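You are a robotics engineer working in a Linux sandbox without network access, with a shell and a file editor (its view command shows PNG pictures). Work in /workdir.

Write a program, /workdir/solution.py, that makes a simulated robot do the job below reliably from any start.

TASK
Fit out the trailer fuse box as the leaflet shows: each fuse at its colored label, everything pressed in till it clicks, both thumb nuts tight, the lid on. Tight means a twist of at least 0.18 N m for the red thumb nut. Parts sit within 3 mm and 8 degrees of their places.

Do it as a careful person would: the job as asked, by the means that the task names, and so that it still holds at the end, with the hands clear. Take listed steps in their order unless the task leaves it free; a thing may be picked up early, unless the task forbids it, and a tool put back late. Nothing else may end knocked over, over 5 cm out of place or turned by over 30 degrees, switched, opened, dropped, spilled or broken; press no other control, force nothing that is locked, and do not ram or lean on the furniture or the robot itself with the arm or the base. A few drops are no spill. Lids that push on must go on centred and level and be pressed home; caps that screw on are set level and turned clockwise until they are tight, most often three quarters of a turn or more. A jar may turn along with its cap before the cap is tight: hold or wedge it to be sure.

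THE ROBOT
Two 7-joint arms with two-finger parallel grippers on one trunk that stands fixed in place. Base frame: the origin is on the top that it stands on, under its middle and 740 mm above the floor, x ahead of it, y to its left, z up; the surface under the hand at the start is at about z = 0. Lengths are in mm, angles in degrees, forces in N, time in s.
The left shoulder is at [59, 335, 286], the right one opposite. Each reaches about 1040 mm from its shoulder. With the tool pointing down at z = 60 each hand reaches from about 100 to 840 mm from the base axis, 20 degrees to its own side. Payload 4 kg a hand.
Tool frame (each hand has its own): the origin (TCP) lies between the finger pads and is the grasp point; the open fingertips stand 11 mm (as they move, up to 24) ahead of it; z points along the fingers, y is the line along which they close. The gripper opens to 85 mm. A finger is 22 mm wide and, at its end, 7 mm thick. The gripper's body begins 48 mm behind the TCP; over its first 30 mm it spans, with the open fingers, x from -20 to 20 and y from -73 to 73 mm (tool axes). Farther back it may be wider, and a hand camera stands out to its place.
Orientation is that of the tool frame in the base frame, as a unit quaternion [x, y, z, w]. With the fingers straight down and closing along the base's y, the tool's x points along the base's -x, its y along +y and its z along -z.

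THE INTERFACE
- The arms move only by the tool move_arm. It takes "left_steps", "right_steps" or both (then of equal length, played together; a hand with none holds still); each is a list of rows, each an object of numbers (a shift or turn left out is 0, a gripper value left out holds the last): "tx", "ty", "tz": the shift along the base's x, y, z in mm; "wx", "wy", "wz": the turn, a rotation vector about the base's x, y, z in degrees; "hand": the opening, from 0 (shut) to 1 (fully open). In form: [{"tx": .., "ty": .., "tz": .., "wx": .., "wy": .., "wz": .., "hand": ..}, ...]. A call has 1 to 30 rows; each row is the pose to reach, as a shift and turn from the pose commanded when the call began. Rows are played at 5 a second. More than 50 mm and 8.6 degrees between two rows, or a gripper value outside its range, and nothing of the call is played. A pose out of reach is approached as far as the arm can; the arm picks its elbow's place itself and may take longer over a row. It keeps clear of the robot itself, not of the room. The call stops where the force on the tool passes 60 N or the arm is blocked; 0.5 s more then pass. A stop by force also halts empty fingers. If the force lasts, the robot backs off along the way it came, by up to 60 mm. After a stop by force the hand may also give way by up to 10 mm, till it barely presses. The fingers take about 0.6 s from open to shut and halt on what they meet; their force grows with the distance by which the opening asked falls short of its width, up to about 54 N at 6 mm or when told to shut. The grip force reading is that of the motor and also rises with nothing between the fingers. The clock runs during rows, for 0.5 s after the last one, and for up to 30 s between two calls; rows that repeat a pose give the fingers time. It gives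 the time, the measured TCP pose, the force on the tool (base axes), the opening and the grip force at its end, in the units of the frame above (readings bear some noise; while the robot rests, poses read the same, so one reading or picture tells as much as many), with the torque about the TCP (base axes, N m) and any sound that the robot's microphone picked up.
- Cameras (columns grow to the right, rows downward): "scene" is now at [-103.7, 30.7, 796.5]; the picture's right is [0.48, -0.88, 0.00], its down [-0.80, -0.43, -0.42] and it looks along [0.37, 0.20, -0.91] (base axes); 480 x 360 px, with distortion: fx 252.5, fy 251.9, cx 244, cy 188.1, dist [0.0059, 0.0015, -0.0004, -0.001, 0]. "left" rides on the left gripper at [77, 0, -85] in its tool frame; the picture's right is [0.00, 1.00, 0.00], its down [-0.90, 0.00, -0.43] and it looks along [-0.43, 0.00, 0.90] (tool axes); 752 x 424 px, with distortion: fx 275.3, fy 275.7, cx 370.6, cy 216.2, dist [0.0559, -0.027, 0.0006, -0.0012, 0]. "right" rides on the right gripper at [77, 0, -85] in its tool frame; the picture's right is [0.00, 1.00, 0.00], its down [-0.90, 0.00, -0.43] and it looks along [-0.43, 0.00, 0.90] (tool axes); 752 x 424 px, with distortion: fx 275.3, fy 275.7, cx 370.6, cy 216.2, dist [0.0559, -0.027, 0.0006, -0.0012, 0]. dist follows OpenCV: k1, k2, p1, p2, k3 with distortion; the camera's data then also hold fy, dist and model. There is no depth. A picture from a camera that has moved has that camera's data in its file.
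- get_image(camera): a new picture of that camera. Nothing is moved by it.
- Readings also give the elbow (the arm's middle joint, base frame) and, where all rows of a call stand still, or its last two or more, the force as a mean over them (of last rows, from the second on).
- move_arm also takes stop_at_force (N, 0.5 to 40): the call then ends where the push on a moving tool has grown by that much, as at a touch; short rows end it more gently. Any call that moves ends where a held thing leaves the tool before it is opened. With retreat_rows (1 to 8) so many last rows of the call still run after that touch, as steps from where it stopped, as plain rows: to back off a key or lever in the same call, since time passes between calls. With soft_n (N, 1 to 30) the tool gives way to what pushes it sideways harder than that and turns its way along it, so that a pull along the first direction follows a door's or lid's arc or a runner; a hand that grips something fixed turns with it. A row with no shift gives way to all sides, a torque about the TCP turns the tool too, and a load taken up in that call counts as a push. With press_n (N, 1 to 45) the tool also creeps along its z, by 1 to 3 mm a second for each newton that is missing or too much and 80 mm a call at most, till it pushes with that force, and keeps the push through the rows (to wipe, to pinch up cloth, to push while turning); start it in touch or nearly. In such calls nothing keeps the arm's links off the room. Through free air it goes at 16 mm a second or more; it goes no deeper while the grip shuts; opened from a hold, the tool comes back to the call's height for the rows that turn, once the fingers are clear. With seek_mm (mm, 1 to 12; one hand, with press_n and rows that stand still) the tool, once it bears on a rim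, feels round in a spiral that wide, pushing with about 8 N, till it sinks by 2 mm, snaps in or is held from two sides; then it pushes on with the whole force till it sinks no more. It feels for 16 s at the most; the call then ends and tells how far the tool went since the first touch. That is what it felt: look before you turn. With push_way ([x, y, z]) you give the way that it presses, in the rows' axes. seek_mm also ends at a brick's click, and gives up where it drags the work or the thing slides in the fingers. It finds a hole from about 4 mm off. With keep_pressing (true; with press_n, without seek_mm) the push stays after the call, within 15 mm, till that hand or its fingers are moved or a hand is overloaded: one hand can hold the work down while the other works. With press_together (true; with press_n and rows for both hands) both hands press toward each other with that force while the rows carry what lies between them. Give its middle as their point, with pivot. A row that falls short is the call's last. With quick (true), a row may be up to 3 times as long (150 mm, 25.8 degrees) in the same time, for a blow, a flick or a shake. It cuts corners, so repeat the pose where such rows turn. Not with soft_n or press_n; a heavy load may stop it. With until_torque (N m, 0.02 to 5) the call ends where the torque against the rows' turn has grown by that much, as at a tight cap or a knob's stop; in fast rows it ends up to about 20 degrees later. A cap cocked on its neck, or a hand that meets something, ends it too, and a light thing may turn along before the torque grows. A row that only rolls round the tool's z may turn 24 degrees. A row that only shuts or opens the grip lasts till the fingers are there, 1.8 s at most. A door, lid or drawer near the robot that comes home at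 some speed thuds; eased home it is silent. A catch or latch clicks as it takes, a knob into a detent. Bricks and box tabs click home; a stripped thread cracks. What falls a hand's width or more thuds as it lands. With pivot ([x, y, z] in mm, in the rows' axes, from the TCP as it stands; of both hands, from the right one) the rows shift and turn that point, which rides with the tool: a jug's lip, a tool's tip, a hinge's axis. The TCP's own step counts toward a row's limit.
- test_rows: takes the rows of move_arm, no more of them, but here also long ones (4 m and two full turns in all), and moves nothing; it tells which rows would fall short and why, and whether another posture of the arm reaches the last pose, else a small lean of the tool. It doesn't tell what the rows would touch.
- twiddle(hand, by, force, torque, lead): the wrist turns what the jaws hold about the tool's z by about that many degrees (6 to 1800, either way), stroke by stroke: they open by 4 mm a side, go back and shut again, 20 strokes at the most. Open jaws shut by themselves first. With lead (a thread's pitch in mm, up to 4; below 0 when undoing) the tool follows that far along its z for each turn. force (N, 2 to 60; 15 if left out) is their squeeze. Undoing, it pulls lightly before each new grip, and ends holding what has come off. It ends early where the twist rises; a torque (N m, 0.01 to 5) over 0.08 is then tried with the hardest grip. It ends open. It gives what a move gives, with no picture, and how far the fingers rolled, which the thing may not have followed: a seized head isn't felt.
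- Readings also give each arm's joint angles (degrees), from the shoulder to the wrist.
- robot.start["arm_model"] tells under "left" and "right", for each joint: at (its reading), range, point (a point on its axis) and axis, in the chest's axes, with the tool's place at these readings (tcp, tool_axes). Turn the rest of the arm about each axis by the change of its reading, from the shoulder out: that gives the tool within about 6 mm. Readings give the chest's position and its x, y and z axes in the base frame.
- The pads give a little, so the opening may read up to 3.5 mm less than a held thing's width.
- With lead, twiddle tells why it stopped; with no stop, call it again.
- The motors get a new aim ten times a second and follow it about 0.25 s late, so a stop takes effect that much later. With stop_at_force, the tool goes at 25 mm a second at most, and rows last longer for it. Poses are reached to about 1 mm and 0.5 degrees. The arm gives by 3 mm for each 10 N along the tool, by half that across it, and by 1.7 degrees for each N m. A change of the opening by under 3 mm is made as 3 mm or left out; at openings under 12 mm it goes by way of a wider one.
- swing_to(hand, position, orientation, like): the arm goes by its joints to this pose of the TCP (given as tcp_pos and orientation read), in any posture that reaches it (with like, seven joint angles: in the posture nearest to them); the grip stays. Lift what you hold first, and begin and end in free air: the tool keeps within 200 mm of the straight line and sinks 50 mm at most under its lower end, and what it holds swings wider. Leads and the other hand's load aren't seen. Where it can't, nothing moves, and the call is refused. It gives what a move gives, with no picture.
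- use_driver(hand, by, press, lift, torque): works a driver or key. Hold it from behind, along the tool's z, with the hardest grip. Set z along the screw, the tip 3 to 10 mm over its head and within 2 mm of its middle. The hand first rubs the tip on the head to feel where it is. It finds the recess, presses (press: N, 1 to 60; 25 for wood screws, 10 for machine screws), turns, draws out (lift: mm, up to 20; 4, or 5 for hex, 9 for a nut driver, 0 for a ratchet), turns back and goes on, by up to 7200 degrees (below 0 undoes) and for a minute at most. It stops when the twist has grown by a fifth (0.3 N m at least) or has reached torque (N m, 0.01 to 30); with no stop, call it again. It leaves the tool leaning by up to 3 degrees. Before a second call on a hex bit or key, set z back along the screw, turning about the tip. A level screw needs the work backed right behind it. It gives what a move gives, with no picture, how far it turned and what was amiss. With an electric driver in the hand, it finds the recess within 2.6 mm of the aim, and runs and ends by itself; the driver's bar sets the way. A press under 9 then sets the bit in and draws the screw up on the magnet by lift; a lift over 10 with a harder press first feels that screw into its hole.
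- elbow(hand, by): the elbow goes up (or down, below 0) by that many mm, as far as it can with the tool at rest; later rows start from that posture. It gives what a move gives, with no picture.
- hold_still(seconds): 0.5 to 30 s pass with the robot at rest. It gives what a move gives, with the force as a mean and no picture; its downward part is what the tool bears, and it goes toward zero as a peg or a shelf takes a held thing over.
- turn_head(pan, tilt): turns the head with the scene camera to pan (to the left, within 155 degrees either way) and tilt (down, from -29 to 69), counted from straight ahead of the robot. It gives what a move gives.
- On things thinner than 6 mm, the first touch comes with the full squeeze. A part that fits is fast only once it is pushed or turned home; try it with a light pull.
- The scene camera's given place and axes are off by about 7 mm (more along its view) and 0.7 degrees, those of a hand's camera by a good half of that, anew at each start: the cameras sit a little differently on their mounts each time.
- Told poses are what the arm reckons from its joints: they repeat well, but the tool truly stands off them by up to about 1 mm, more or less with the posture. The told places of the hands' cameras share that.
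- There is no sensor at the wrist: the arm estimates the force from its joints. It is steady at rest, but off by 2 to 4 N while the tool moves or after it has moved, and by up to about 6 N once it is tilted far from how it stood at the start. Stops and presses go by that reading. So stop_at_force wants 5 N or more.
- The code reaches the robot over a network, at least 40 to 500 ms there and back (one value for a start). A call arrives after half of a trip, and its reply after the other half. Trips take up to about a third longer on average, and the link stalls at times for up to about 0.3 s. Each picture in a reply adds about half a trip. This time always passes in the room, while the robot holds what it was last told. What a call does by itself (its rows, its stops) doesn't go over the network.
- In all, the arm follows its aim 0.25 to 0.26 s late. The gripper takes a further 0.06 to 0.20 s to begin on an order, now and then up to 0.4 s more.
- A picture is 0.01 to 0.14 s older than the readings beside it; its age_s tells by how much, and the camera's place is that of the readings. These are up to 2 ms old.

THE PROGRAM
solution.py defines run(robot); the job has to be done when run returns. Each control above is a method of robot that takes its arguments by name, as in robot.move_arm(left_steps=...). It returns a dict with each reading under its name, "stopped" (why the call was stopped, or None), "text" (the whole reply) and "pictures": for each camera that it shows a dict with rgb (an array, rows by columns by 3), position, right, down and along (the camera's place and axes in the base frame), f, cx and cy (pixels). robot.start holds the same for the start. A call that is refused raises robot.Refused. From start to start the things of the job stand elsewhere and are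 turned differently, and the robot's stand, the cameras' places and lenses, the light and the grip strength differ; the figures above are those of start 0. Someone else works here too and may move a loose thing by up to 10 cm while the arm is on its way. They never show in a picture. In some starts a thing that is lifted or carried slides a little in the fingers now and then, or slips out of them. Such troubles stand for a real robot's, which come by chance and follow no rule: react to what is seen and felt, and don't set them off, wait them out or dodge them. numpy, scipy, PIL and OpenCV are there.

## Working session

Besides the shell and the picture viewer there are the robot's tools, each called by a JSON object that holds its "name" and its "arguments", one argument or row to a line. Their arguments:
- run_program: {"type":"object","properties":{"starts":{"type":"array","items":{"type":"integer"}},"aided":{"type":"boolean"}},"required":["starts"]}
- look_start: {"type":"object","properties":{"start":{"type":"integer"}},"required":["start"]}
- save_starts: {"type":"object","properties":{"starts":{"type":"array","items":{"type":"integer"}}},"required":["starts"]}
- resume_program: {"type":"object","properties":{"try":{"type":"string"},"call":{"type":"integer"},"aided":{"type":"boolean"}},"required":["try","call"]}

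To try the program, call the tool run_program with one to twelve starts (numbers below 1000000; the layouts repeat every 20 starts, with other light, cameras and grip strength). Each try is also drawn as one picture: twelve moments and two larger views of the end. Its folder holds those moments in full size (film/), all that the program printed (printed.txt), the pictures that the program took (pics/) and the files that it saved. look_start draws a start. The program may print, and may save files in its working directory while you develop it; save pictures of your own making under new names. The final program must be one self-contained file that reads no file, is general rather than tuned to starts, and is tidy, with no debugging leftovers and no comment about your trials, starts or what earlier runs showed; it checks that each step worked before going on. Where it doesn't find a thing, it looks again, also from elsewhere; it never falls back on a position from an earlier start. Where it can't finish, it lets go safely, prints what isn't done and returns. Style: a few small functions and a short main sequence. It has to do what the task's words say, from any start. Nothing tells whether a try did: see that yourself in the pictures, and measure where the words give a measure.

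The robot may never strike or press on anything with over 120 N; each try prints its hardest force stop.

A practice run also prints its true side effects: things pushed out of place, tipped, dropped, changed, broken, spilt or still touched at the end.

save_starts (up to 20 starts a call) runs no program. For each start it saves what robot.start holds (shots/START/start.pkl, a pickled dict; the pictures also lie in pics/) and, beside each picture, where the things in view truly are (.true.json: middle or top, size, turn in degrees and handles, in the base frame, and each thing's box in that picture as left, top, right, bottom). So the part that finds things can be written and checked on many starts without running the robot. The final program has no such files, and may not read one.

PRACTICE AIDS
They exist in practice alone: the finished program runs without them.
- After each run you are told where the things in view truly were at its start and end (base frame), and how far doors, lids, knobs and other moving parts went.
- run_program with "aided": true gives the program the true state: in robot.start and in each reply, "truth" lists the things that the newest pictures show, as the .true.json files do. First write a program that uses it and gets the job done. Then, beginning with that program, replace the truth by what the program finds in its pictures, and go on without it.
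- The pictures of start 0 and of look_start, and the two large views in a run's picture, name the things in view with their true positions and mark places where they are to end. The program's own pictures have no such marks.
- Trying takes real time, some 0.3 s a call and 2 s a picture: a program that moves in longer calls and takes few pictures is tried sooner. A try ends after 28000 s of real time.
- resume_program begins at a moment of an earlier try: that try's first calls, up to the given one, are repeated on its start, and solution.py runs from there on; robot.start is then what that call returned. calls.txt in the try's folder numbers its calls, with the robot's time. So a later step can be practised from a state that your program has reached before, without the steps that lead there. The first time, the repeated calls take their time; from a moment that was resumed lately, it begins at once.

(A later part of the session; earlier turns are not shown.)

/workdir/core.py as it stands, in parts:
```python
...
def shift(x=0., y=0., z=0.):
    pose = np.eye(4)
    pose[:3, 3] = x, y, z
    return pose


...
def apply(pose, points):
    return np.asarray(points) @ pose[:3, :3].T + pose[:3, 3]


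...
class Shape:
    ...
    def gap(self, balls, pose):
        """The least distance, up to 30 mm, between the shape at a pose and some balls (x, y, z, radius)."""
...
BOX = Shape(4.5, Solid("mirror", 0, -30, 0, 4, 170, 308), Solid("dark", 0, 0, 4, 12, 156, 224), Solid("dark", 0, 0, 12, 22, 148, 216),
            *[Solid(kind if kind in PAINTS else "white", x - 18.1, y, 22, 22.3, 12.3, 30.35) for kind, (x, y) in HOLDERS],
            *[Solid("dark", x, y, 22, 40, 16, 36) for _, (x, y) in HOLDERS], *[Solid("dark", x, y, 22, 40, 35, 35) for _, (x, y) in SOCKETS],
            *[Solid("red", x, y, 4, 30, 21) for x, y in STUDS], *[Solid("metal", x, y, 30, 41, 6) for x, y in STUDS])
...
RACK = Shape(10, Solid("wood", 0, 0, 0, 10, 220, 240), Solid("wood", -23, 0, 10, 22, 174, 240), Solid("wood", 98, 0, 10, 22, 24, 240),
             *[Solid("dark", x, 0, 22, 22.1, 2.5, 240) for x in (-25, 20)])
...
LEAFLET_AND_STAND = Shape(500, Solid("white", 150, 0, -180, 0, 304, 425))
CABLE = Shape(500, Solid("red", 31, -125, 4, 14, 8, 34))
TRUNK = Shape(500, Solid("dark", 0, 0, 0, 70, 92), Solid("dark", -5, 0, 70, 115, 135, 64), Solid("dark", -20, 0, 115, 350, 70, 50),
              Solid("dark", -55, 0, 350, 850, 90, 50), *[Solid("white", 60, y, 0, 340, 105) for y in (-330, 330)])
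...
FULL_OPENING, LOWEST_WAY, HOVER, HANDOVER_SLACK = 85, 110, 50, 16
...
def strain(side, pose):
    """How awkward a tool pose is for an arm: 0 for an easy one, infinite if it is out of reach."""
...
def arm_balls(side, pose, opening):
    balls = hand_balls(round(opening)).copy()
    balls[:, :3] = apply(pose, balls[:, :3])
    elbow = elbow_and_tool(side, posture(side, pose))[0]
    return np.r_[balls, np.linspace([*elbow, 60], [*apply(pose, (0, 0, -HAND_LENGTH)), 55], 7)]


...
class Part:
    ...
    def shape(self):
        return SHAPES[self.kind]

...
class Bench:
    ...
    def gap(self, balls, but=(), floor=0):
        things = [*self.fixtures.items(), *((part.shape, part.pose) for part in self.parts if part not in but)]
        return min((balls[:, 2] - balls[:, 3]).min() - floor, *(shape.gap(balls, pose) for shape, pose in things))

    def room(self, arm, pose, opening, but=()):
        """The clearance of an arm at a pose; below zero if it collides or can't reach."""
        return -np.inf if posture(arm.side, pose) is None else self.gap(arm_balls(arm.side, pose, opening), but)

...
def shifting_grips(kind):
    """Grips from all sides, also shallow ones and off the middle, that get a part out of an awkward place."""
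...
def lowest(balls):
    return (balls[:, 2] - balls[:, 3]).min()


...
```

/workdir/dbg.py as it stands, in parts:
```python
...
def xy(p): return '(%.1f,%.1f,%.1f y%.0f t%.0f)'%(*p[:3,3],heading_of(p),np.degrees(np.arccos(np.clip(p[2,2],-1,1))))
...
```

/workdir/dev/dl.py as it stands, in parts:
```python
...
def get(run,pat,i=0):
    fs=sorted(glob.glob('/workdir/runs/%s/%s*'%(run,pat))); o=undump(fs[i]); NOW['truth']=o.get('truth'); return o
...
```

```bash
cd /workdir && cat src/c_arm.py; cat dbg.py cfg.py; cat dev/dl.py
```

```text
# ---------------------------------------------------------------- arms

SHOULDER = {"left": np.array([60., 330, 286]), "right": np.array([60., -330, 286])}
JOINT_SIGNS = {"left": np.array([-1, 1, 1, 1, 1, 1, 1]), "right": np.array([1, 1, -1, 1, -1, 1, -1])}
UPPER_ARM, FOREARM, HAND_LENGTH, WRIST_LIMIT = 421, 314, 310, 117
FULL_OPENING, LOWEST_WAY, HOVER, HANDOVER_SLACK = 85, 110, 50, 16


def posture(side, pose):
    """The joint angles that reach a tool pose with the elbow straight up, or None."""
    wrist = pose[:3, 3] - HAND_LENGTH * pose[:3, 2] - SHOULDER[side]
    span = norm(wrist)
    if not 250 < span < 722:
        return None
    heading = np.degrees(np.arctan2(wrist[1], wrist[0]))
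    bend = np.degrees(np.arccos((span ** 2 - UPPER_ARM ** 2 - FOREARM ** 2) / (2 * UPPER_ARM * FOREARM)))
    lean = np.degrees(np.arccos(wrist[2] / span) - np.arccos((UPPER_ARM ** 2 + span ** 2 - FOREARM ** 2) / (2 * UPPER_ARM * span)))
    m = (turn(z=heading) @ turn(y=lean + bend)).T @ pose @ turn(z=180)
    swivel, pitch, roll = np.degrees([np.arctan2(m[1, 2], m[0, 2]), np.arccos(np.clip(m[2, 2], -1, 1)), np.arctan2(m[2, 1], -m[2, 0])])
    return np.array([heading, lean, 0, bend, swivel, pitch, roll]) * JOINT_SIGNS[side]


def elbow_and_tool(side, angles):
    heading, lean, twist, bend, swivel, pitch, roll = angles * JOINT_SIGNS[side]
    elbow = shift(*SHOULDER[side]) @ turn(z=heading) @ turn(y=lean) @ turn(z=twist) @ shift(z=UPPER_ARM)
    return elbow[:3, 3], elbow @ turn(y=bend) @ shift(z=FOREARM) @ turn(z=swivel) @ turn(y=pitch) @ turn(z=roll + 180) @ shift(z=HAND_LENGTH)


def strain(side, pose):
    """How awkward a tool pose is for an arm: 0 for an easy one, infinite if it is out of reach."""
    angles = posture(side, pose)
    if angles is None:
        return np.inf
    heading, _, _, bend, swivel, pitch, roll = abs(angles)
    load = np.array([(heading - 70) / 45, (bend - 130) / 15, (55 - bend) / 35, (swivel - 50) / 60,
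                     (pitch - 90) / 20, (25 - pitch) / 22, (roll - 110) / 52])
    return np.inf if load.max() > 1 else (load.clip(0) ** 2 + 3 * load.clip(0) ** 8).sum()


@lru_cache(None)
def hand_balls(opening):
    """Balls (x, y, z, radius) in the tool frame that stand for fingers, gripper body, camera and wrist."""
    balls = [(0, 0, z, 47) for z in range(-115, -340, -25)] + [(0, y, -75, 30) for y in (-30, 0, 30)] + [(x, 0, -98, 34) for x in (50, 78)]
    for low, high in finger_boxes(opening):
        spacing = 4 if high[2] > -10 else 8
        axes = [np.linspace(a, b, int((b - a) / spacing) + 2) for a, b in zip(low, high)]
        balls += [(*p, 0 if spacing == 4 else 2) for p in product(*axes)
                  if p[2] == high[2] or p[0] in (low[0], high[0]) and p[1] in (low[1], high[1])]
    return np.array(balls)


@lru_cache(None)
def hand_shape(opening, with_camera=True):
    boxes = finger_boxes(opening) + [((20, -34, -132), (112, 34, -86))] * with_camera
    return Shape(500, Solid("dark", 0, 0, -340, -75, 84),
                 *[Solid("dark", (a + d) / 2, (b + e) / 2, c, f, d - a, e - b) for (a, b, c), (d, e, f) in boxes])


def arm_balls(side, pose, opening):
    balls = hand_balls(round(opening)).copy()
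    balls[:, :3] = apply(pose, balls[:, :3])
    elbow = elbow_and_tool(side, posture(side, pose))[0]
    return np.r_[balls, np.linspace([*elbow, 60], [*apply(pose, (0, 0, -HAND_LENGTH)), 55], 7)]


class Arm:
    """One arm; it keeps track of the pose last asked for."""

    def __init__(self, robot, side):
        self.robot, self.side, self.reply = robot, side, robot.start
        self.pose = self.measured()
        self.camera, self.box, self.held, self.grip, self.clicked = Camera(), None, None, None, False

    def reading(self, name):
        return np.array(self.reply[f"{self.side}_{name}"], float)

    def measured(self):
        pose = shift(*self.reading("tcp_pos"))
        pose[:3, :3] = Rotation.from_quat(self.reading("orientation")).as_matrix()
        return pose

    @property
    def width(self):
        return float(self.reading("gripper_width"))

    @property
    def carried(self):
        """The pose of the held part."""
        return self.measured() @ inv(self.grip.pose)

    def hand(self, with_camera=True):
        return hand_shape(round(self.width), with_camera), self.measured()

    def look(self):
        picture = self.robot.get_image(camera=self.side)["pictures"][self.side]
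        return View(picture, self.camera, self.measured(), self.width)

    def note(self, reply):
        self.reply = reply
        self.clicked |= "snap" in str(reply.get("heard")) or "click" in str(reply.get("heard"))
        return reply["stopped"]

    def swing(self, pose, like=None):
        """Goes to a pose by the joints; returns whether the robot took the order."""
        try:
            stopped = self.note(self.robot.swing_to(hand=self.side, position=pose[:3, 3].tolist(),
                                                    like=list(posture(self.side, pose) if like is None else like),
                                                    orientation=Rotation.from_matrix(pose[:3, :3]).as_quat().tolist()))
        except self.robot.Refused:
            return False
        self.pose = self.measured() if stopped else pose
        if stopped:
            raise Trouble(stopped)
        return True

    def relax(self):
        """Aims at the pose that the tool really has, which takes off any push."""
        self.pose = self.measured()
        self.swing(self.pose, self.reading("joint angles"))

    def move(self, *waypoints, opening=None, step=48, rest=0, **options):
        """Moves through the waypoints on straight lines; returns why it was stopped, or None."""
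        poses, last = [], self.pose
        for goal in waypoints:
            move, rotation = difference(last, goal)
            only_rolls = norm(move) < .01 and norm(np.cross(rotation, last[:3, 2])) < .01
            count = int(max(norm(move) / step, norm(rotation) / (22 if only_rolls else 8.4)) + .999)
            poses += [displaced(last, move * i / count, rotation * i / count) for i in range(1, count + 1)]
            last = goal
        poses += [last] * rest
        grip = {} if opening is None else {"hand": min(opening / FULL_OPENING, 1)}
        for first in range(0, len(poses), 30):
            rows = [dict(zip(("tx", "ty", "tz", "wx", "wy", "wz"), np.r_[difference(self.pose, p)].tolist()), **grip)
                    for p in poses[first:first + 30]]
            stopped = self.note(self.robot.move_arm(**{f"{self.side}_steps": rows}, **options))
            if stopped:
                self.relax()
                return stopped
            self.pose = poses[first:first + 30][-1]

    def go(self, *waypoints, **options):
        """A move that has to run to its end."""
        stopped = self.move(*waypoints, **options)
        if stopped:
            raise Trouble(stopped)


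def finger_tips(opening):
    """How far the fingertips stand ahead of the TCP."""
    return np.interp(opening, (0, 10, 28, 42, 60, 85), (23.6, 23.5, 22.3, 20.8, 17.6, 11))


def finger_boxes(opening):
    """Lower and upper corners, in the tool frame, of boxes that hold the fingers."""
    inner, tip = opening / 2, finger_tips(opening)
    parts = [(11, 0, 7.5, tip - 38, tip), (11, 0, 13.5, tip - 44, tip - 7), (16, 0, 33, tip - 62, tip - 40), (19.5, 0, 52 - inner / 2, -75, tip - 52)]
    return [((-x, min(ys), back), (x, max(ys), front)) for x, near, far, back, front in parts
            for ys in ((inner + near, inner + far), (-inner - near, -inner - far))]


# ======== debugging harness (never part of the final program)
import sys,pickle,time,os,traceback,json,io,glob
np.set_printoptions(precision=1,suppress=True,linewidth=200)
TOL=.06; STEP0=None; RESUME=None; ONLY=None; LOGF=None; NOW=dict(n=0,clock=0,truth=[],tag='')
def log(*a):
    if LOGF: print(*a,file=LOGF)
def xy(p): return '(%.1f,%.1f,%.1f y%.0f t%.0f)'%(*p[:3,3],heading_of(p),np.degrees(np.arccos(np.clip(p[2,2],-1,1))))
def kind_of(t):
    for k in ('main fuse','nut','lid','flasher','relay','breaker','red','orange','yellow','green','blue'):
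        if k in t['name']: return k
def versus(kind,pose):
    c=apply(pose,SHAPES[kind].middle); ts=[t for t in NOW['truth'] or [] if kind_of(t)==kind]
    if not ts: return 'est %s no truth'%c
    t=min(ts,key=lambda t:norm(c-t['centre']))
    return 'est %s y%.0f t%.0f | err %s true y%s t%s'%(c.round().astype(int),heading_of(pose),np.degrees(np.arccos(np.clip(pose[2,2],-1,1))),c-t['centre'],t.get('yaw'),t.get('tilt'))
class Proxy:
    def __init__(s,robot): s._r=robot; s.start=robot.start; s.Refused=robot.Refused
    def __getattr__(s,name):
        f=getattr(s._r,name)
        def call(**k):
            NOW['n']+=1
            try: r=f(**k)
            except s.Refused as e:
                log('   #%d %s REFUSED %s'%(NOW['n'],name,str(e)[:150])); raise
            if r.get('truth'): NOW['truth']=r['truth']
            if 'clock' in r:
                NOW['clock']=r['clock']
                for side in ('left','right'):
                    if side+'_steps' in k or k.get('hand')==side:
                        opt={a:b for a,b in k.items() if a not in('left_steps','right_steps','hand','position','orientation','like','push_way','soft_n','torque','lead','by')}
                        log('   #%d %.0fs %s %s n%d %s ->'%(NOW['n'],r['clock'],name[:5],side[0],len(k.get(side+'_steps',[])),opt or ''),np.array(r[side+'_tcp_pos']),'F',np.array(r[side+'_force']),*(['M',np.array(r[side+'_moment']).round(2).tolist()] if abs(r[side+'_force'][2])>6 or name=='twiddle' else []),'w',r[side+'_gripper_width'],
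                            ('STOP '+r['stopped'].split('hand): ')[-1][:60]) if r['stopped'] else '',('HEARD '+str(r['heard'])) if r.get('heard') else '',[l[:230] for l in r['text'].split('\n') if not l.startswith(('left','right','clock','chest','head','heard','stopped in','truth','stops so')) and ('press_n' in k or name=='twiddle')] or '')
            return r
        return call
def registry():
    g=globals(); reg={k:v for k,v in g.items() if isinstance(v,Shape) or isinstance(v,type) and k in('Part','Bench','Arm','Camera','View','Grip','Shape','Solid')}
    reg.update({'S'+k:v for k,v in SHAPES.items()}); reg.update({'B'+k:BODIES[v] for k,v in SHAPES.items() if v in BODIES}); return reg
def dump(obj,f):
    names={id(v):k for k,v in registry().items()}
    class P(pickle.Pickler):
        def persistent_id(s,o):
            if isinstance(o,Proxy): return 'robot'
            if id(o) in names: return names[id(o)]
            if isinstance(o,np.ndarray) and id(o) in ARR: return ARR[id(o)][0]
            if isinstance(o,np.ndarray) and o.size>1e6: return 'ground'
    with open(f,'wb') as h: P(h).dump(obj)
ARR={}; SEEN=[]
def undump(f,robot=None):
    reg=registry(); reg['robot']=robot; reg['ground']=None; folder=os.path.dirname(f)
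    class U(pickle.Unpickler):
        def persistent_load(s,k):
            if isinstance(k,str): return reg[k]
            if k[0]=='free': a=cv2.imdecode(np.frombuffer(k[1],np.uint8),0)
            else:
                p='%s/v_%04d.bin'%k[1]; a=cv2.imdecode(np.fromfile(p,np.uint8),1) if os.path.exists(p) else np.full((424,752,3),128,np.uint8)
            ARR[id(a)]=(k,a); return a
    o=U(open(f,'rb')).load()
    b=o.get('bench') if isinstance(o,dict) else None
    if b and isinstance(b.blanks,list): b.blanks=defaultdict(list,{k:list(b.blanks) for k in SHAPES})
    if b and not hasattr(b,'begun'): b.begun=None
    if b and RACK in b.fixtures: b.ground=height_map([(k,b.fixtures[k]) for k in (BOX,CABLE,RACK)])
    return o
def _look(self):
    pic=self.robot.get_image(camera=self.side)['pictures'][self.side]; v=View(pic,self.camera,self.measured(),self.width); v.n=NOW['n']; v.truth=NOW['truth']; v.tool=self.measured(); v.opening=self.width; v.side=self.side
    for k in [k for k,(_,a) in ARR.items() if sys.getrefcount(a)<=3]: del ARR[k]
    ARR[id(v.rgb)]=(('rgb',(os.getcwd(),len(SEEN)),self.side,v.lens.tolist(),list(pic['dist'])),v.rgb); ARR[id(v.free)]=(('free',cv2.imencode('.png',v.free)[1].tobytes()),v.free)
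    cv2.imencode('.png',v.rgb)[1].tofile('v_%04d.bin'%len(SEEN)); SEEN.append(0); log('   #%d look %s'%(v.n,self.side)); return v
Arm.look=_look
def wrap(name,after=None,before=None,save=False):
    f=globals().get(name)
    if not f: return
    def g(*a,**k):
        if before: log(' >',name,before(*a,**k))
        if save and LOGF: dump(dict(bench=BENCH[0],args=a,truth=NOW['truth']),'a_%04d_%s.pk'%(NOW['n'],name))
        try: r=f(*a,**k)
        except Trouble as t: log(' !',name,t); raise
        if after: log(' <',name,after(r,*a,**k))
        return r
    globals()[name]=g
BENCH=[None]; FAILS=[]; MAXFAIL=1
def held(arm): return '%s %s grip %s '%(arm.side,arm.grip.use,arm.grip.pose[:3,3])+versus(arm.held.kind,arm.measured()@inv(arm.grip.pose)) if arm.held else 'nothing held'
wrap('place_box',lambda r,b:[xy(a.box) for a in b.arms])
wrap('place_rack',lambda r,b:xy(b.fixtures[RACK]))
wrap('get_bearings',lambda r,b:''.join('\n      %s %s m%d'%(p.kind,xy(p.pose),p.measured) for p in b.parts))
wrap('take_stock',lambda r,b,v,k,*a,**kw:(k,[xy(p.pose) for p in b.loose(k)]),save=True)
wrap('measure',lambda r,b,p,v:(p.kind,p in b.parts,versus(p.kind,p.pose)),save=True)
wrap('recognise',lambda r,k,*a,**kw:(k,'%.2f'%r[0],xy(r[1])))
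wrap('plan_shift',lambda r,b,p:r and (r[0].side,r[1].use,r[1].width,r[2],xy(p.pose@r[1].pose)),save=True)
wrap('plan_pick',lambda r,b,p,s:r and (r[0].side,r[1].use,r[2],xy(p.pose@r[1].pose)),save=True)
wrap('still_there',lambda r,*a:r if r is None or np.ndim(r)==0 else xy(r),save=True)
wrap('pick',lambda r,b,a,*x:held(a))
wrap('check_hold',lambda r,a,*v,**k:held(a),save=True)
wrap('check_roll',lambda r,a:held(a),save=True)
wrap('confirm',lambda r,b,a,p:xy(r),save=False)
wrap('hand_over',None,lambda *a:'')
wrap('travel',None,lambda b,a,g,o=None:(a.side,xy(g)))
for name in ('set_down','recover','examine','survey','tighten','push_home'): wrap(name,lambda r,*a,**k:r if isinstance(r,(bool,np.bool_,float)) else '',lambda *a,**k:'')
_press=press; VERBOSE=0
def press(arm,seat,force,*more):
    global LOGF
    keep,LOGF=LOGF,None; n=NOW['n']; idle=arm.reading('force'); m0=arm.reading('moment'); nt=Arm.note; top=[(idle*0,'')]
    def note(a,r):
        out=nt(a,r); f=a.reading('force')-idle
        if out or r.get('heard') or abs(f[2])>abs(top[-1][0][2]): top.append((f,(out or '').split('hand): ')[-1][:40]))
        if VERBOSE:
            t=''
            if VERBOSE>1 and a.held: a.robot.get_image(camera=a.side); t=versus(a.held.kind,a.carried).split('|')[1]
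            print('     ',a.carried[:3,3]-seat[:3,3],'cmd',a.pose[:3,3]-a.measured()[:3,3],'rot',difference(seat,a.carried)[1],'F',f,'M',(a.reading('moment')-m0).round(2).tolist(),t,(out or '')[-70:],r.get('heard') or '',file=keep)
        return out
    Arm.note=note
    try: _press(arm,seat,force,*more)
    finally: LOGF=keep; Arm.note=nt
    log(' < press #%d n%d'%(NOW['n'],NOW['n']-n),arm.clicked,arm.carried[:3,3]-seat[:3,3],'F',max((f for f,_ in top),key=lambda f:f[2]),*['STOP '+w for _,w in top if w],arm.reply.get('heard') or '')
_bring=bring
def bring(bench,kind,seats):
    arm,seat=_bring(bench,kind,seats)
    if PEEK:
        v=close_look(bench,arm); log(' < peek',held(arm),'seat y%.0f'%heading_of(seat))
    return arm,seat
PEEK=True
def run(robot):
    global LOGF,RESUME,ONLY
    LOGF=open("log.txt","a",buffering=1); robot=Proxy(robot); t0=time.process_time(); first=-1
    if RESUME and '*' in RESUME:
        hit=[(os.path.dirname(f),int(l.split()[1])) for f in glob.glob('/workdir/runs/'+RESUME+'/log.txt') for l in open(f) if l.startswith('STEP') and abs(float(l.split()[-3])-robot.start['clock'])<TOL and (not STEP0 or int(l.split()[1])==STEP0)]
        RESUME='%s/ck_%02d.pk'%hit[0]; log('RESUME',RESUME)
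        if isinstance(ONLY,int): ONLY=list(range(hit[0][1],hit[0][1]+ONLY))
    if RESUME:
        ck=undump(RESUME,robot); bench=ck['bench']; first=ck['step']; NOW.update(ck['now'])
        for a in bench.arms: a.clicked=False; a.reply=robot.start if 'clock' in robot.start else a.reply; a.pose=a.pose if norm(difference(a.pose,a.measured())[0])<3 else a.measured()
    else: bench=Bench(robot); [setattr(a,'reply',{k:v for k,v in a.reply.items() if k!='pictures'}) for a in bench.arms]
    BENCH[0]=bench
    try:
        for i,step in enumerate(steps(),-1):
            if i<first or ONLY and i not in ONLY and i>=0: continue
            if i>=0: dump(dict(bench=bench,step=i,now=dict(NOW)),'ck_%02d.pk'%i)
            log('STEP',i,step[0],'call',NOW['n'],'clock',NOW['clock'],'cpu %.0f'%(time.process_time()-t0))
            if not attempt(bench,*step): bench.begun=None; print('Not done:',step[0]); log('NOT DONE'); FAILS.append(i)
            if len(FAILS)>=MAXFAIL: break
        withdraw(bench)
    except Exception:
        log(traceback.format_exc()); print(traceback.format_exc()[-600:])
    log('END call',NOW['n'],'clock',NOW['clock'],'cpu %.0f'%(time.process_time()-t0))
TRIES=8; MAXFAIL=2
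import sys,glob,os; sys.path.insert(0,'/workdir')
exec(open('/workdir/core.py').read()+open('/workdir/dbg.py').read().split('def _look')[0])
exec('def show'+open('/workdir/dev/lib.py').read().split('def show')[1].split('import os')[0])
def get(run,pat,i=0):
    fs=sorted(glob.glob('/workdir/runs/%s/%s*'%(run,pat))); o=undump(fs[i]); NOW['truth']=o.get('truth'); return o
def pics(run): return [f for f in sorted(glob.glob('/workdir/runs/%s/pics/*.png'%run),key=lambda f:int(f.split('/')[-1].split('_')[0])) if '/000_' not in f]
```

View /workdir/tmp/m.png

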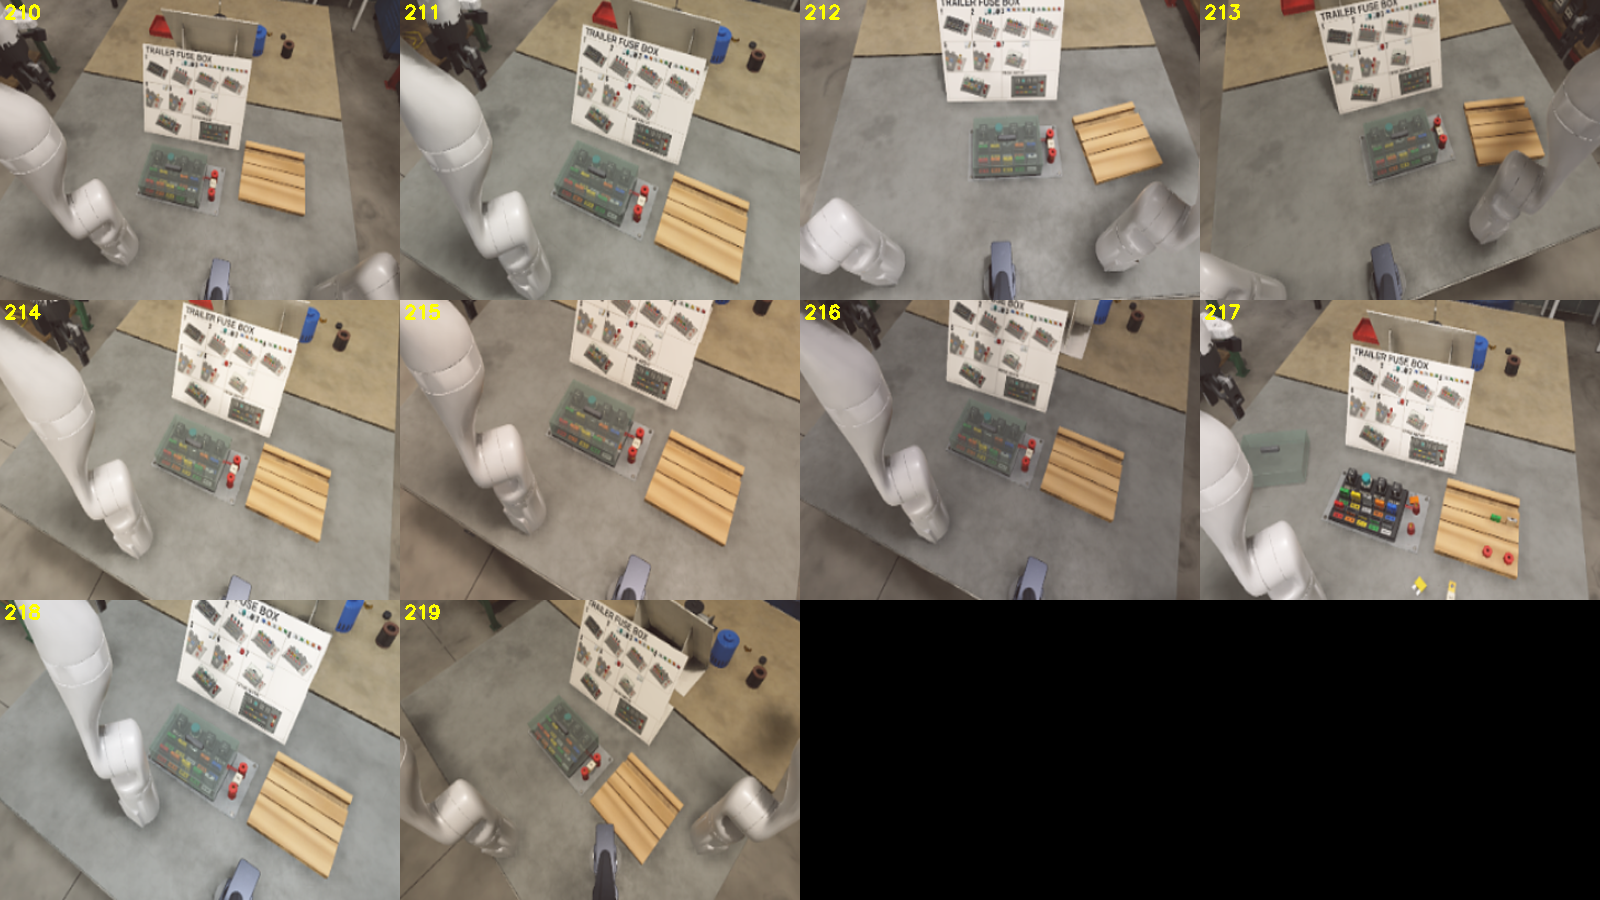

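```bash
cd /workdir && ls -d runs/*_start17 runs/*_start37 runs/*_start77 2>/dev/null; for r in runs/*_start17 runs/*_start37 runs/*_start77; do [ -f $r/log.txt ] && { echo == $r; awk '/^STEP/{on=($3=="orange")} on' $r/log.txt | grep -E 'STEP|plan_|measure|pick|!|set_down' | cut -c1-210; }; done; cat runs/052_start217/calls.txt | sed -n '480,560p' | cut -c1-160
```

```text
runs/036_start17
runs/041_start37
runs/051_start77
== runs/036_start17
STEP 7 orange at (-6, -40) call 411 clock 873.9 cpu 100
 < plan_pick ('right', 'fit', 25, '(370.5,12.8,54.0 y90 t180)')
 < pick right fit grip [ 0.   0.2 31.8] est [370  11  77] y0 t0 | err [-0.4 -0.6 -0.7] true y-90.0 t0
STEP 10 orange at (-47, 40) call 534 clock 1053.6 cpu 102
 < plan_pick None
 < plan_shift ('left', 'shift', np.float64(29.0), np.float64(36.0), '(397.9,130.2,29.8 y-156 t135)')
 ! confirm it isn't where it should be
 ! pick it isn't where it should be
 < measure ('orange', True, 'est [411 136   9] y171 t90 | err [-0.8 -0.9 -0.5] true y-66.0 t90')
 < plan_pick None
 < plan_shift ('left', 'shift', np.float64(29.0), np.float64(36.0), '(399.5,130.7,28.1 y-155 t135)')
 ! confirm it isn't where it should be
 ! pick it isn't where it should be
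 < measure ('orange', True, 'est [411 136   9] y176 t90 | err [-0.6 -0.8 -0.5] true y-66.0 t90')
 < plan_pick None
 < plan_shift ('left', 'shift', np.float64(29.0), np.float64(40.0), '(396.6,129.3,31.6 y-155 t135)')
 ! confirm it isn't where it should be
 ! pick it isn't where it should be
 < measure ('orange', True, 'est [411 136   9] y-175 t90 | err [-0.7 -0.9 -0.5] true y-66.0 t90')
 < plan_pick None
 < plan_shift ('left', 'shift', np.float64(29.0), np.float64(36.0), '(399.7,130.6,28.1 y-155 t135)')
 ! confirm it isn't where it should be
 ! pick it isn't where it should be
 < measure ('orange', True, 'est [411 136   9] y166 t90 | err [-0.6 -0.9 -0.5] true y-66.0 t90')
 < plan_pick None
 < plan_shift ('left', 'shift', np.float64(29.0), np.float64(36.0), '(398.1,130.0,29.8 y-155 t135)')
 ! confirm it isn't where it should be
 ! pick it isn't where it should be
== runs/041_start37
STEP 7 orange at (-6, -40) call 423 clock 933.4 cpu 111
 < plan_pick ('right', 'fit', 25, '(371.2,12.8,54.0 y90 t180)')
 < pick right fit grip [ 0.   0.2 32.1] est [371  12  77] y0 t0 | err [ 0.6 -0.   0.1] true y-90.0 t0
STEP 10 orange at (-47, 40) call 533 clock 1102.1 cpu 113
 < plan_pick None
 < plan_shift None
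 < measure ('relay', False, 'est [392 163  42] y-91 t90 | err [ -3.4 -30.3  -1. ] true y-90.0 t1')
 < plan_pick None
 < plan_shift ('left', 'shift', np.float64(29.0), np.float64(36.0), '(398.4,130.5,29.8 y-156 t135)')
 ! confirm it isn't where it should be
 ! pick it isn't where it should be
 < measure ('orange', True, 'est [412 136   9] y142 t90 | err [-0.3 -0.7 -0.5] true y-66.0 t90')
 < plan_pick None
 < plan_shift ('left', 'shift', np.float64(29.0), np.float64(36.0), '(400.0,130.9,28.1 y-155 t135)')
 ! pick the fingers met something on their way
 < measure ('orange', True, 'est [412 136   9] y145 t90 | err [-0.2 -0.8 -0.5] true y-66.0 t90')
 < plan_pick None
 < plan_shift ('left', 'shift', np.float64(29.0), np.float64(40.0), '(396.9,129.4,31.6 y-155 t135)')
 ! confirm it isn't where it should be
 ! pick it isn't where it should be
 < measure ('orange', True, 'est [412 136   9] y177 t90 | err [-0.2 -0.8 -0.5] true y-66.0 t90')
 < plan_pick None
 < plan_shift ('left', 'shift', np.float64(29.0), np.float64(40.0), '(398.5,130.1,29.8 y-155 t135)')
 < pick left shift grip [-22.2  -0.   19.3] est [412 137  57] y-66 t90 | err [-1.  -0.2 -0.6] true y-66.0 t90
 > set_down 
 < plan_pick ('left', 'hand over', np.float64(45.0), '(190.0,2.0,23.2 y-90 t180)')
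 < set_down 
 < measure ('orange', True, 'est [191   1   5] y-107 t90 | err [-0.4  0.5 -0.5] true y-1.0 t90')
 < plan_pick ('left', 'hand over', np.float64(45.0), '(190.6,3.5,23.2 y-91 t180)')
 < pick left hand over grip [-19.   -0.    3.1] est [190   2  55] y0 t90 | err [ 0.1  1.  -0.1] true y-1.0 t90
== runs/051_start77
STEP 7 orange at (-6, -40) call 475 clock 911.0 cpu 131
 < plan_pick ('right', 'fit', 25, '(370.9,12.5,54.0 y90 t180)')
 < pick right fit grip [ 0.   0.3 32. ] est [370  10  77] y0 t0 | err [ 0.4 -0.7  0.1] true y-90.0 t0
STEP 10 orange at (-47, 40) call 597 clock 1061.8 cpu 133
 < plan_pick None
 < plan_shift ('left', 'shift', np.float64(29.0), np.float64(36.0), '(397.4,129.9,31.6 y-156 t135)')
 ! confirm it isn't where it should be
 ! pick it isn't where it should be
 < measure ('orange', True, 'est [412 136   9] y108 t90 | err [ 0.2 -0.9 -0.5] true y-66.0 t90')
 < plan_pick None
 < plan_shift ('left', 'shift', np.float64(29.0), np.float64(36.0), '(400.6,130.6,28.1 y-154 t135)')
 < pick left shift grip [-21.9   0.   17.6] est [412 137  56] y-119 t90 | err [-2.  -1.1  0.5] true y-65.0 t90
 > set_down 
 < plan_pick ('left', 'hand over', np.float64(45.0), '(190.0,2.0,23.2 y-90 t180)')
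 < set_down 
 < measure ('orange', True, 'est [190   2   5] y-134 t90 | err [ 0.5 -0.1 -0.5] true y-1.0 t90')
 < plan_pick ('left', 'hand over', np.float64(45.0), '(190.5,3.9,23.2 y-91 t180)')
 < pick left hand over grip [-19.3  -0.    2.6] est [190   2  54] y45 t90 | err [0.4 0.2 0.1] true y-1.0 t90
480 910.9 s move_arm
481 913.8 s move_arm
482 915.2 s move_arm
483 916.3 s move_arm
484 919.6 s move_arm
485 921.3 s move_arm
486 922.3 s move_arm
487 923.4 s move_arm
488 924.4 s move_arm
489 925.5 s move_arm
490 926.5 s move_arm
491 927.6 s move_arm
492 928.6 s move_arm
493 929.7 s move_arm
494 930.7 s move_arm
495 931.8 s move_arm
496 932.8 s move_arm
497 933.9 s move_arm
498 934.9 s move_arm
499 936.0 s move_arm
500 937.0 s move_arm
501 938.1 s move_arm
502 939.1 s move_arm
503 940.2 s move_arm
504 941.2 s move_arm
505 942.3 s move_arm
506 943.3 s move_arm
507 944.4 s move_arm
508 945.4 s move_arm
509 946.3 s swing_to
510 947.6 s move_arm
511 948.7 s move_arm
512 954.6 s swing_to
513 956.1 s move_arm
514 961.3 s swing_to
515 962.8 s move_arm
516 963.0 s get_image
517 964.1 s move_arm
518 967.0 s move_arm
519 968.4 s move_arm
520 969.5 s move_arm
521 970.6 s move_arm
522 974.2 s swing_to
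523 975.5 s move_arm
524 977.1 s move_arm
525 978.2 s move_arm
526 979.2 s move_arm
527 980.3 s move_arm
528 981.3 s move_arm
529 982.4 s move_arm
530 983.5 s move_arm
531 984.5 s move_arm
532 985.5 s move_arm
533 986.7 s move_arm
534 987.7 s move_arm
535 988.8 s move_arm
536 989.9 s move_arm
537 990.9 s move_arm
538 992.0 s move_arm
539 993.0 s move_arm
540 994.0 s move_arm
541 995.0 s swing_to
542 996.2 s move_arm
543 997.2 s move_arm
544 1003.4 s swing_to
545 1004.8 s move_arm
546 1005.0 s get_image
547 1012.5 s swing_to
548 1013.3 s move_arm
549 1013.4 s get_image
550 1019.3 s swing_to
551 1020.1 s move_arm
552 1020.3 s get_image
553 1038.2 s swing_to
554 1039.7 s move_arm
555 1039.9 s get_image
556 1041.1 s move_arm
557 1043.9 s move_arm
558 1045.4 s move_arm
559 1046.5 s move_arm
560 1047.8 s move_arm
```

```bash
cd /workdir && ls runs/051_start77 | grep plan_shift; cat > tmp/t15.py <<'E'
exec(open('/workdir/dev/dl.py').read())
o=get('051_start77','a_*plan_shift',-2); b=o['bench']; part=o['args'][1]
box=b.fixtures[BOX]
print('box',xy(box),'leaflet',xy(b.fixtures[LEAFLET_AND_STAND]),'rack',xy(b.fixtures[RACK]))
print(part.kind,(inv(box)@part.pose).round(2))
for p in b.parts: print(p.kind,p.fitted,p.measured,apply(inv(box),p.middle))
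names={BOX:'box',CABLE:'cable',RACK:'rack',LEAFLET_AND_STAND:'leaflet',TRUNK:'trunk'}
rows=[]
for arm,grip in product(b.arms,shifting_grips(part.kind)):
    pose=part.pose@grip.pose
    if pose[2,2]>-.6 or strain(arm.side,pose)==np.inf: continue
    balls=arm_balls(arm.side,pose,grip.width+7)
    g={names[s]:s.gap(balls,p) for s,p in b.fixtures.items()}
    g['floor']=lowest(balls)
    for p in b.parts:
        if p is not part: g[p.kind+str(apply(inv(box),p.middle)[:2].round())]=p.shape.gap(balls,p.pose)
    hov=b.room(arm,pose@shift(z=-HOVER),grip.width+16,[part])
    rows.append((min(g.values()),arm.side,round(grip.width),xy(pose),round(hov,1),{k:round(v,1) for k,v in g.items() if v<2}))
for r in sorted(rows,key=lambda r:-r[0])[:30]: print(r)
print('vertical')
for r in [r for r in sorted(rows,key=lambda r:-r[0]) if 't180' in r[3] or 't165' in r[3]][:14]: print(r)
E
python tmp/t15.py | sed 's/np.float64//g' | cut -c1-220
```

```text
a_0307_plan_shift.pk
a_0597_plan_shift.pk
a_0615_plan_shift.pk
a_0704_plan_shift.pk
box (351.0,269.9,0.0 y0 t0) leaflet (536.2,228.5,0.0 y1 t62) rack (396.5,-79.7,0.0 y1 t0)
orange [[  -0.     0.4   -0.9   65.2]
 [   0.    -0.9   -0.4 -131.8]
 [  -1.    -0.    -0.     8.5]
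 [   0.     0.     0.     1. ]]
breaker False True [  66.2 -441.4   37.5]
green False True [  65.8 -395.5   32.5]
main fuse False True [ -33.5 -291.    28.5]
nut False True [ -32.3 -380.7   31.6]
nut False True [ -31.8 -440.6   31.6]
yellow False False [ 125.5 -335.8   24.5]
orange False True [  55.7 -136.3    8.5]
lid False False [ 37.1 371.1  38. ]
relay True True [46.8 78.2 48.5]
flasher True True [46.8 26.2 50.5]
relay True True [ 47.  -26.   48.5]
relay True True [ 46.7 -77.8  48.5]
green True True [-6.2 80.2 45.5]
yellow True True [-6.2 40.2 45.5]
breaker True True [-6.   0.  50.5]
orange True True [ -6.  -40.   45.5]
blue True True [ -6.  -80.   45.5]
red True True [-47.2  80.2  45.5]
((-0.11245641877649248), 'left', 29, '(397.4,129.0,31.6 y-154 t135)', (14.9), {'box': (0.0), 'cable': (-0.1), 'rack': (1.9), 'blue[ -6. -80.]': (-0.1)})
((-0.8775626365108611), 'left', 29, '(399.0,129.8,29.9 y-154 t135)', (13.1), {'box': (-0.7), 'cable': (0.5), 'blue[ -6. -80.]': (-0.9)})
((-1.9770295662189028), 'left', 29, '(400.6,130.6,28.1 y-154 t135)', (11.7), {'box': (-2.0), 'cable': (0.8), 'blue[ -6. -80.]': (0.7)})
((-2.4476669941330513), 'left', 29, '(393.4,127.1,29.1 y26 t165)', (17.9), {'box': (0.1), 'cable': (-2.4), 'relay[ 47. -78.]': (0.8), 'blue[ -6. -80.]': (-0.4)})
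((-2.4476669941330513), 'left', 29, '(393.4,127.1,29.1 y-154 t165)', (17.9), {'box': (0.1), 'cable': (-2.4), 'relay[ 47. -78.]': (0.8), 'blue[ -6. -80.]': (-0.4)})
((-2.4476669941330513), 'right', 29, '(393.4,127.1,29.1 y26 t165)', (17.9), {'box': (0.1), 'cable': (-2.4), 'relay[ 47. -78.]': (0.8), 'blue[ -6. -80.]': (-0.4)})
((-2.4476669941330513), 'right', 29, '(393.4,127.1,29.1 y-154 t165)', (17.9), {'box': (0.1), 'cable': (-2.4), 'relay[ 47. -78.]': (0.8), 'blue[ -6. -80.]': (-0.4)})
((-2.8172082802776472), 'left', 29, '(394.9,127.8,21.7 y-154 t135)', (12.1), {'box': (-2.4), 'cable': (-2.8), 'rack': (0.7), 'floor': (-1.2), 'blue[ -6. -80.]': (-0.1)})
((-2.987425371918963), 'left', 29, '(396.1,128.4,29.0 y26 t150)', (17.9), {'box': (-0.8), 'cable': (-3.0), 'blue[ -6. -80.]': (1.0)})
((-2.987425371918963), 'left', 29, '(396.1,128.4,29.0 y-154 t150)', (17.9), {'box': (-0.8), 'cable': (-3.0), 'blue[ -6. -80.]': (1.0)})
((-2.987425371918963), 'right', 29, '(396.1,128.4,29.0 y26 t150)', (17.9), {'box': (-0.8), 'cable': (-3.0), 'blue[ -6. -80.]': (1.0)})
((-2.987425371918963), 'right', 29, '(396.1,128.4,29.0 y-154 t150)', (17.9), {'box': (-0.8), 'cable': (-3.0), 'blue[ -6. -80.]': (1.0)})
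((-3.204860973498011), 'left', 29, '(395.4,128.1,20.8 y26 t165)', (16.7), {'box': (-3.2), 'cable': (-2.5), 'floor': (-2.7), 'relay[ 47. -78.]': (-1.2), 'blue[ -6. -80.]': (0.1)})
((-3.204860973498011), 'right', 29, '(395.4,128.1,20.8 y26 t165)', (16.7), {'box': (-3.2), 'cable': (-2.5), 'floor': (-2.7), 'relay[ 47. -78.]': (-1.2), 'blue[ -6. -80.]': (0.1)})
((-3.204860973498013), 'left', 29, '(395.4,128.1,20.8 y-154 t165)', (16.7), {'box': (-3.2), 'cable': (-2.5), 'floor': (-2.7), 'relay[ 47. -78.]': (-1.2), 'blue[ -6. -80.]': (0.1)})
((-3.204860973498013), 'right', 29, '(395.4,128.1,20.8 y-154 t165)', (16.7), {'box': (-3.2), 'cable': (-2.5), 'floor': (-2.7), 'relay[ 47. -78.]': (-1.2), 'blue[ -6. -80.]': (0.1)})
((-3.205854527071299), 'left', 29, '(394.0,127.4,26.6 y26 t165)', (17.7), {'box': (-0.9), 'cable': (-3.2), 'relay[ 47. -78.]': (0.2), 'blue[ -6. -80.]': (-0.7)})
((-3.205854527071299), 'left', 29, '(394.0,127.4,26.6 y-154 t165)', (17.7), {'box': (-0.9), 'cable': (-3.2), 'relay[ 47. -78.]': (0.2), 'blue[ -6. -80.]': (-0.7)})
((-3.205854527071299), 'right', 29, '(394.0,127.4,26.6 y26 t165)', (17.7), {'box': (-0.9), 'cable': (-3.2), 'relay[ 47. -78.]': (0.2), 'blue[ -6. -80.]': (-0.7)})
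((-3.205854527071299), 'right', 29, '(394.0,127.4,26.6 y-154 t165)', (17.7), {'box': (-0.9), 'cable': (-3.2), 'relay[ 47. -78.]': (0.2), 'blue[ -6. -80.]': (-0.7)})
((-3.262977939505518), 'left', 29, '(398.4,129.5,24.7 y26 t150)', (14.9), {'box': (-3.3), 'cable': (-2.9), 'floor': (0.6), 'relay[ 47. -78.]': (1.3), 'blue[ -6. -80.]': (-0.1)})
((-3.262977939505518), 'left', 29, '(398.4,129.5,24.7 y-154 t150)', (14.9), {'box': (-3.3), 'cable': (-2.9), 'floor': (0.6), 'relay[ 47. -78.]': (1.3), 'blue[ -6. -80.]': (-0.1)})
((-3.262977939505518), 'right', 29, '(398.4,129.5,24.7 y26 t150)', (14.9), {'box': (-3.3), 'cable': (-2.9), 'floor': (0.6), 'relay[ 47. -78.]': (1.3), 'blue[ -6. -80.]': (-0.1)})
((-3.262977939505518), 'right', 29, '(398.4,129.5,24.7 y-154 t150)', (14.9), {'box': (-3.3), 'cable': (-2.9), 'floor': (0.6), 'relay[ 47. -78.]': (1.3), 'blue[ -6. -80.]': (-0.1)})
((-3.410777880821282), 'left', 29, '(399.9,130.3,21.7 y26 t150)', (11.9), {'box': (-3.4), 'cable': (-2.9), 'floor': (-2.4), 'relay[ 47. -78.]': (-0.2), 'blue[ -6. -80.]': (-0.9)})
((-3.410777880821282), 'right', 29, '(399.9,130.3,21.7 y26 t150)', (11.9), {'box': (-3.4), 'cable': (-2.9), 'floor': (-2.4), 'relay[ 47. -78.]': (-0.2), 'blue[ -6. -80.]': (-0.9)})
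((-3.410777880821284), 'left', 29, '(399.9,130.3,21.7 y-154 t150)', (11.9), {'box': (-3.4), 'cable': (-2.9), 'floor': (-2.4), 'relay[ 47. -78.]': (-0.2), 'blue[ -6. -80.]': (-0.9)})
((-3.410777880821284), 'right', 29, '(399.9,130.3,21.7 y-154 t150)', (11.9), {'box': (-3.4), 'cable': (-2.9), 'floor': (-2.4), 'relay[ 47. -78.]': (-0.2), 'blue[ -6. -80.]': (-0.9)})
((-3.4304521282705256), 'left', 29, '(403.1,131.8,33.5 y26 t150)', (17.6), {'box': (-1.5), 'cable': (1.5), 'relay[ 47. -78.]': (-3.4), 'blue[ -6. -80.]': (0.5)})
((-3.4304521282705256), 'left', 29, '(403.1,131.8,33.5 y-154 t150)', (17.6), {'box': (-1.5), 'cable': (1.5), 'relay[ 47. -78.]': (-3.4), 'blue[ -6. -80.]': (0.5)})
vertical
((-2.4476669941330513), 'left', 29, '(393.4,127.1,29.1 y26 t165)', (17.9), {'box': (0.1), 'cable': (-2.4), 'relay[ 47. -78.]': (0.8), 'blue[ -6. -80.]': (-0.4)})
((-2.4476669941330513), 'left', 29, '(393.4,127.1,29.1 y-154 t165)', (17.9), {'box': (0.1), 'cable': (-2.4), 'relay[ 47. -78.]': (0.8), 'blue[ -6. -80.]': (-0.4)})
((-2.4476669941330513), 'right', 29, '(393.4,127.1,29.1 y26 t165)', (17.9), {'box': (0.1), 'cable': (-2.4), 'relay[ 47. -78.]': (0.8), 'blue[ -6. -80.]': (-0.4)})
((-2.4476669941330513), 'right', 29, '(393.4,127.1,29.1 y-154 t165)', (17.9), {'box': (0.1), 'cable': (-2.4), 'relay[ 47. -78.]': (0.8), 'blue[ -6. -80.]': (-0.4)})
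((-3.204860973498011), 'left', 29, '(395.4,128.1,20.8 y26 t165)', (16.7), {'box': (-3.2), 'cable': (-2.5), 'floor': (-2.7), 'relay[ 47. -78.]': (-1.2), 'blue[ -6. -80.]': (0.1)})
((-3.204860973498011), 'right', 29, '(395.4,128.1,20.8 y26 t165)', (16.7), {'box': (-3.2), 'cable': (-2.5), 'floor': (-2.7), 'relay[ 47. -78.]': (-1.2), 'blue[ -6. -80.]': (0.1)})
((-3.204860973498013), 'left', 29, '(395.4,128.1,20.8 y-154 t165)', (16.7), {'box': (-3.2), 'cable': (-2.5), 'floor': (-2.7), 'relay[ 47. -78.]': (-1.2), 'blue[ -6. -80.]': (0.1)})
((-3.204860973498013), 'right', 29, '(395.4,128.1,20.8 y-154 t165)', (16.7), {'box': (-3.2), 'cable': (-2.5), 'floor': (-2.7), 'relay[ 47. -78.]': (-1.2), 'blue[ -6. -80.]': (0.1)})
((-3.205854527071299), 'left', 29, '(394.0,127.4,26.6 y26 t165)', (17.7), {'box': (-0.9), 'cable': (-3.2), 'relay[ 47. -78.]': (0.2), 'blue[ -6. -80.]': (-0.7)})
((-3.205854527071299), 'left', 29, '(394.0,127.4,26.6 y-154 t165)', (17.7), {'box': (-0.9), 'cable': (-3.2), 'relay[ 47. -78.]': (0.2), 'blue[ -6. -80.]': (-0.7)})
((-3.205854527071299), 'right', 29, '(394.0,127.4,26.6 y26 t165)', (17.7), {'box': (-0.9), 'cable': (-3.2), 'relay[ 47. -78.]': (0.2), 'blue[ -6. -80.]': (-0.7)})
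((-3.205854527071299), 'right', 29, '(394.0,127.4,26.6 y-154 t165)', (17.7), {'box': (-0.9), 'cable': (-3.2), 'relay[ 47. -78.]': (0.2), 'blue[ -6. -80.]': (-0.7)})
((-3.7204208140176647), 'left', 29, '(394.6,127.7,24.2 y26 t165)', (17.4), {'box': (-1.6), 'cable': (-3.7), 'floor': (0.7), 'relay[ 47. -78.]': (-0.4), 'blue[ -6. -80.]': (-0.7)})
((-3.7204208140176647), 'left', 29, '(394.6,127.7,24.2 y-154 t165)', (17.4), {'box': (-1.6), 'cable': (-3.7), 'floor': (0.7), 'relay[ 47. -78.]': (-0.4), 'blue[ -6. -80.]': (-0.7)})
```

```bash
cd /workdir && ls runs/052_start217/pics | grep png | tr '\n' ' ' | cut -c1-1500; grep -n get_image runs/052_start217/calls.txt | awk '{print NR, $1,$2}' | tr '\n' ';' | cut -c1-1800; cat tmp/mont.py
```

```text
000_left.png 000_right.png 000_scene.png 004_left.png 008_left.png 012_left.png 016_left.png 023_right.png 027_right.png 031_right.png 035_right.png 042_left.png 046_left.png 050_left.png 057_right.png 061_right.png 065_right.png 069_right.png 073_right.png 076_right.png 079_right.png 082_right.png 086_right.png 090_right.png 1002_right.png 1014_right.png 1017_right.png 101_left.png 1020_right.png 1024_right.png 102_right.png 1036_right.png 1039_right.png 1042_right.png 1045_right.png 1060_right.png 1063_right.png 1066_right.png 1070_right.png 1082_right.png 1085_right.png 1088_right.png 1091_right.png 1103_right.png 1106_right.png 1109_right.png 1112_right.png 1125_right.png 1128_right.png 1131_right.png 1138_right.png 1150_right.png 1153_right.png 1156_right.png 1159_right.png 1172_right.png 1175_right.png 1178_right.png 1181_right.png 1193_right.png 1196_right.png 1199_right.png 1202_right.png 143_right.png 146_right.png 150_right.png 152_right.png 165_left.png 166_right.png 178_left.png 215_left.png 219_left.png 222_left.png 226_left.png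 236_left.png 237_right.png 290_right.png 294_right.png 298_right.png 300_right.png 303_right.png 306_right.png 309_right.png 324_right.png 327_right.png 330_right.png 333_right.png 346_left.png 347_right.png 385_left.png 417_left.png 456_right.png 487_right.png 529_right.png 567_left.png 598_left.png 601_left.png 604_left.png 608_left.png 622_left.png 625_left.png 628_left.png 632_left.png 648_right.png 651_right.png 654_right.png 658_rig
1 3:3 5.8;2 6:6 16.8;3 9:9 21.6;4 12:12 32.5;5 17:17 43.0;6 20:20 54.0;7 23:23 58.8;8 26:26 69.8;9 31:31 84.1;10 34:34 91.5;11 37:37 99.3;12 42:42 119.5;13 45:45 126.3;14 48:48 133.1;15 51:51 145.2;16 54:54 153.6;17 57:57 160.6;18 59:59 192.6;19 62:62 199.6;20 65:65 208.2;21 68:68 224.5;22 78:78 244.8;23 79:79 245.0;24 116:116 301.3;25 119:119 308.9;26 122:122 316.4;27 124:124 320.9;28 135:135 348.4;29 136:136 348.6;30 147:147 369.0;31 182:182 412.9;32 185:185 419.8;33 188:188 428.5;34 191:191 446.2;35 201:201 465.3;36 202:202 465.6;37 251:251 534.7;38 255:255 544.3;39 258:258 548.2;40 260:260 556.8;41 263:263 564.1;42 266:266 572.1;43 268:268 580.0;44 282:282 610.8;45 285:285 618.4;46 288:288 626.1;47 291:291 641.8;48 302:302 669.9;49 303:303 670.1;50 339:339 720.1;51 370:370 760.9;52 408:408 821.3;53 438:438 860.7;54 479:479 909.8;55 516:516 963.0;56 546:546 1005.0;57 549:549 1013.4;58 552:552 1020.3;59 555:555 1039.9;60 569:569 1066.7;61 572:572 1075.3;62 575:575 1082.3;63 578:578 1095.1;64 594:594 1130.6;65 597:597 1138.5;66 600:600 1146.2;67 603:603 1166.1;68 615:615 1189.1;69 618:618 1197.0;70 621:621 1204.6;71 628:628 1226.7;72 640:640 1249.1;73 643:643 1257.0;74 646:646 1264.7;75 649:649 1282.8;76 661:661 1305.2;77 664:664 1313.1;78 667:667 1320.7;79 670:670 1339.4;80 682:682 1362.0;81 685:685 1369.8;82 688:688 1377.5;83 691:691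 1395.7;84 707:707 1423.0;85 710:710 1430.9;86 713:713 1438.5;87 716:716 1456.8;88 728:728 1480.0;89 731:731 1487.8;90 734:734 1495.4;91 737:737 1513.6;92 749:749 1536.6;93 752:752 1544.4;94 755:755 1552.0;95 758:758 1570.2;96 773:773 1595.9;97 776:776 1603.7;98 779:779 1611.4;99 782:782 1629.7;100 794:794 1652.3;101 797:797 1660.1;102 800:800 1667.8;103 803:803 1685.4;104 815:815 1708.0;105 818:818 1715.9;106 821:821 1723.5;107 824:824 1
import sys,cv2,numpy as np
out=sys.argv[1]; cols=int(sys.argv[2]); sc=float(sys.argv[3])
ims=[cv2.imread(f) for f in sys.argv[4:]]
H=max(i.shape[0] for i in ims); W=max(i.shape[1] for i in ims)
ims=[cv2.copyMakeBorder(i,0,H-i.shape[0],0,W-i.shape[1],0) for i in ims]
ims=[cv2.resize(i,None,fx=sc,fy=sc,interpolation=cv2.INTER_CUBIC if sc>1 else cv2.INTER_AREA) for i in ims]
while len(ims)%cols: ims.append(np.zeros_like(ims[0]))
cv2.imwrite(out,np.vstack([np.hstack(ims[i:i+cols]) for i in range(0,len(ims),cols)]))
```

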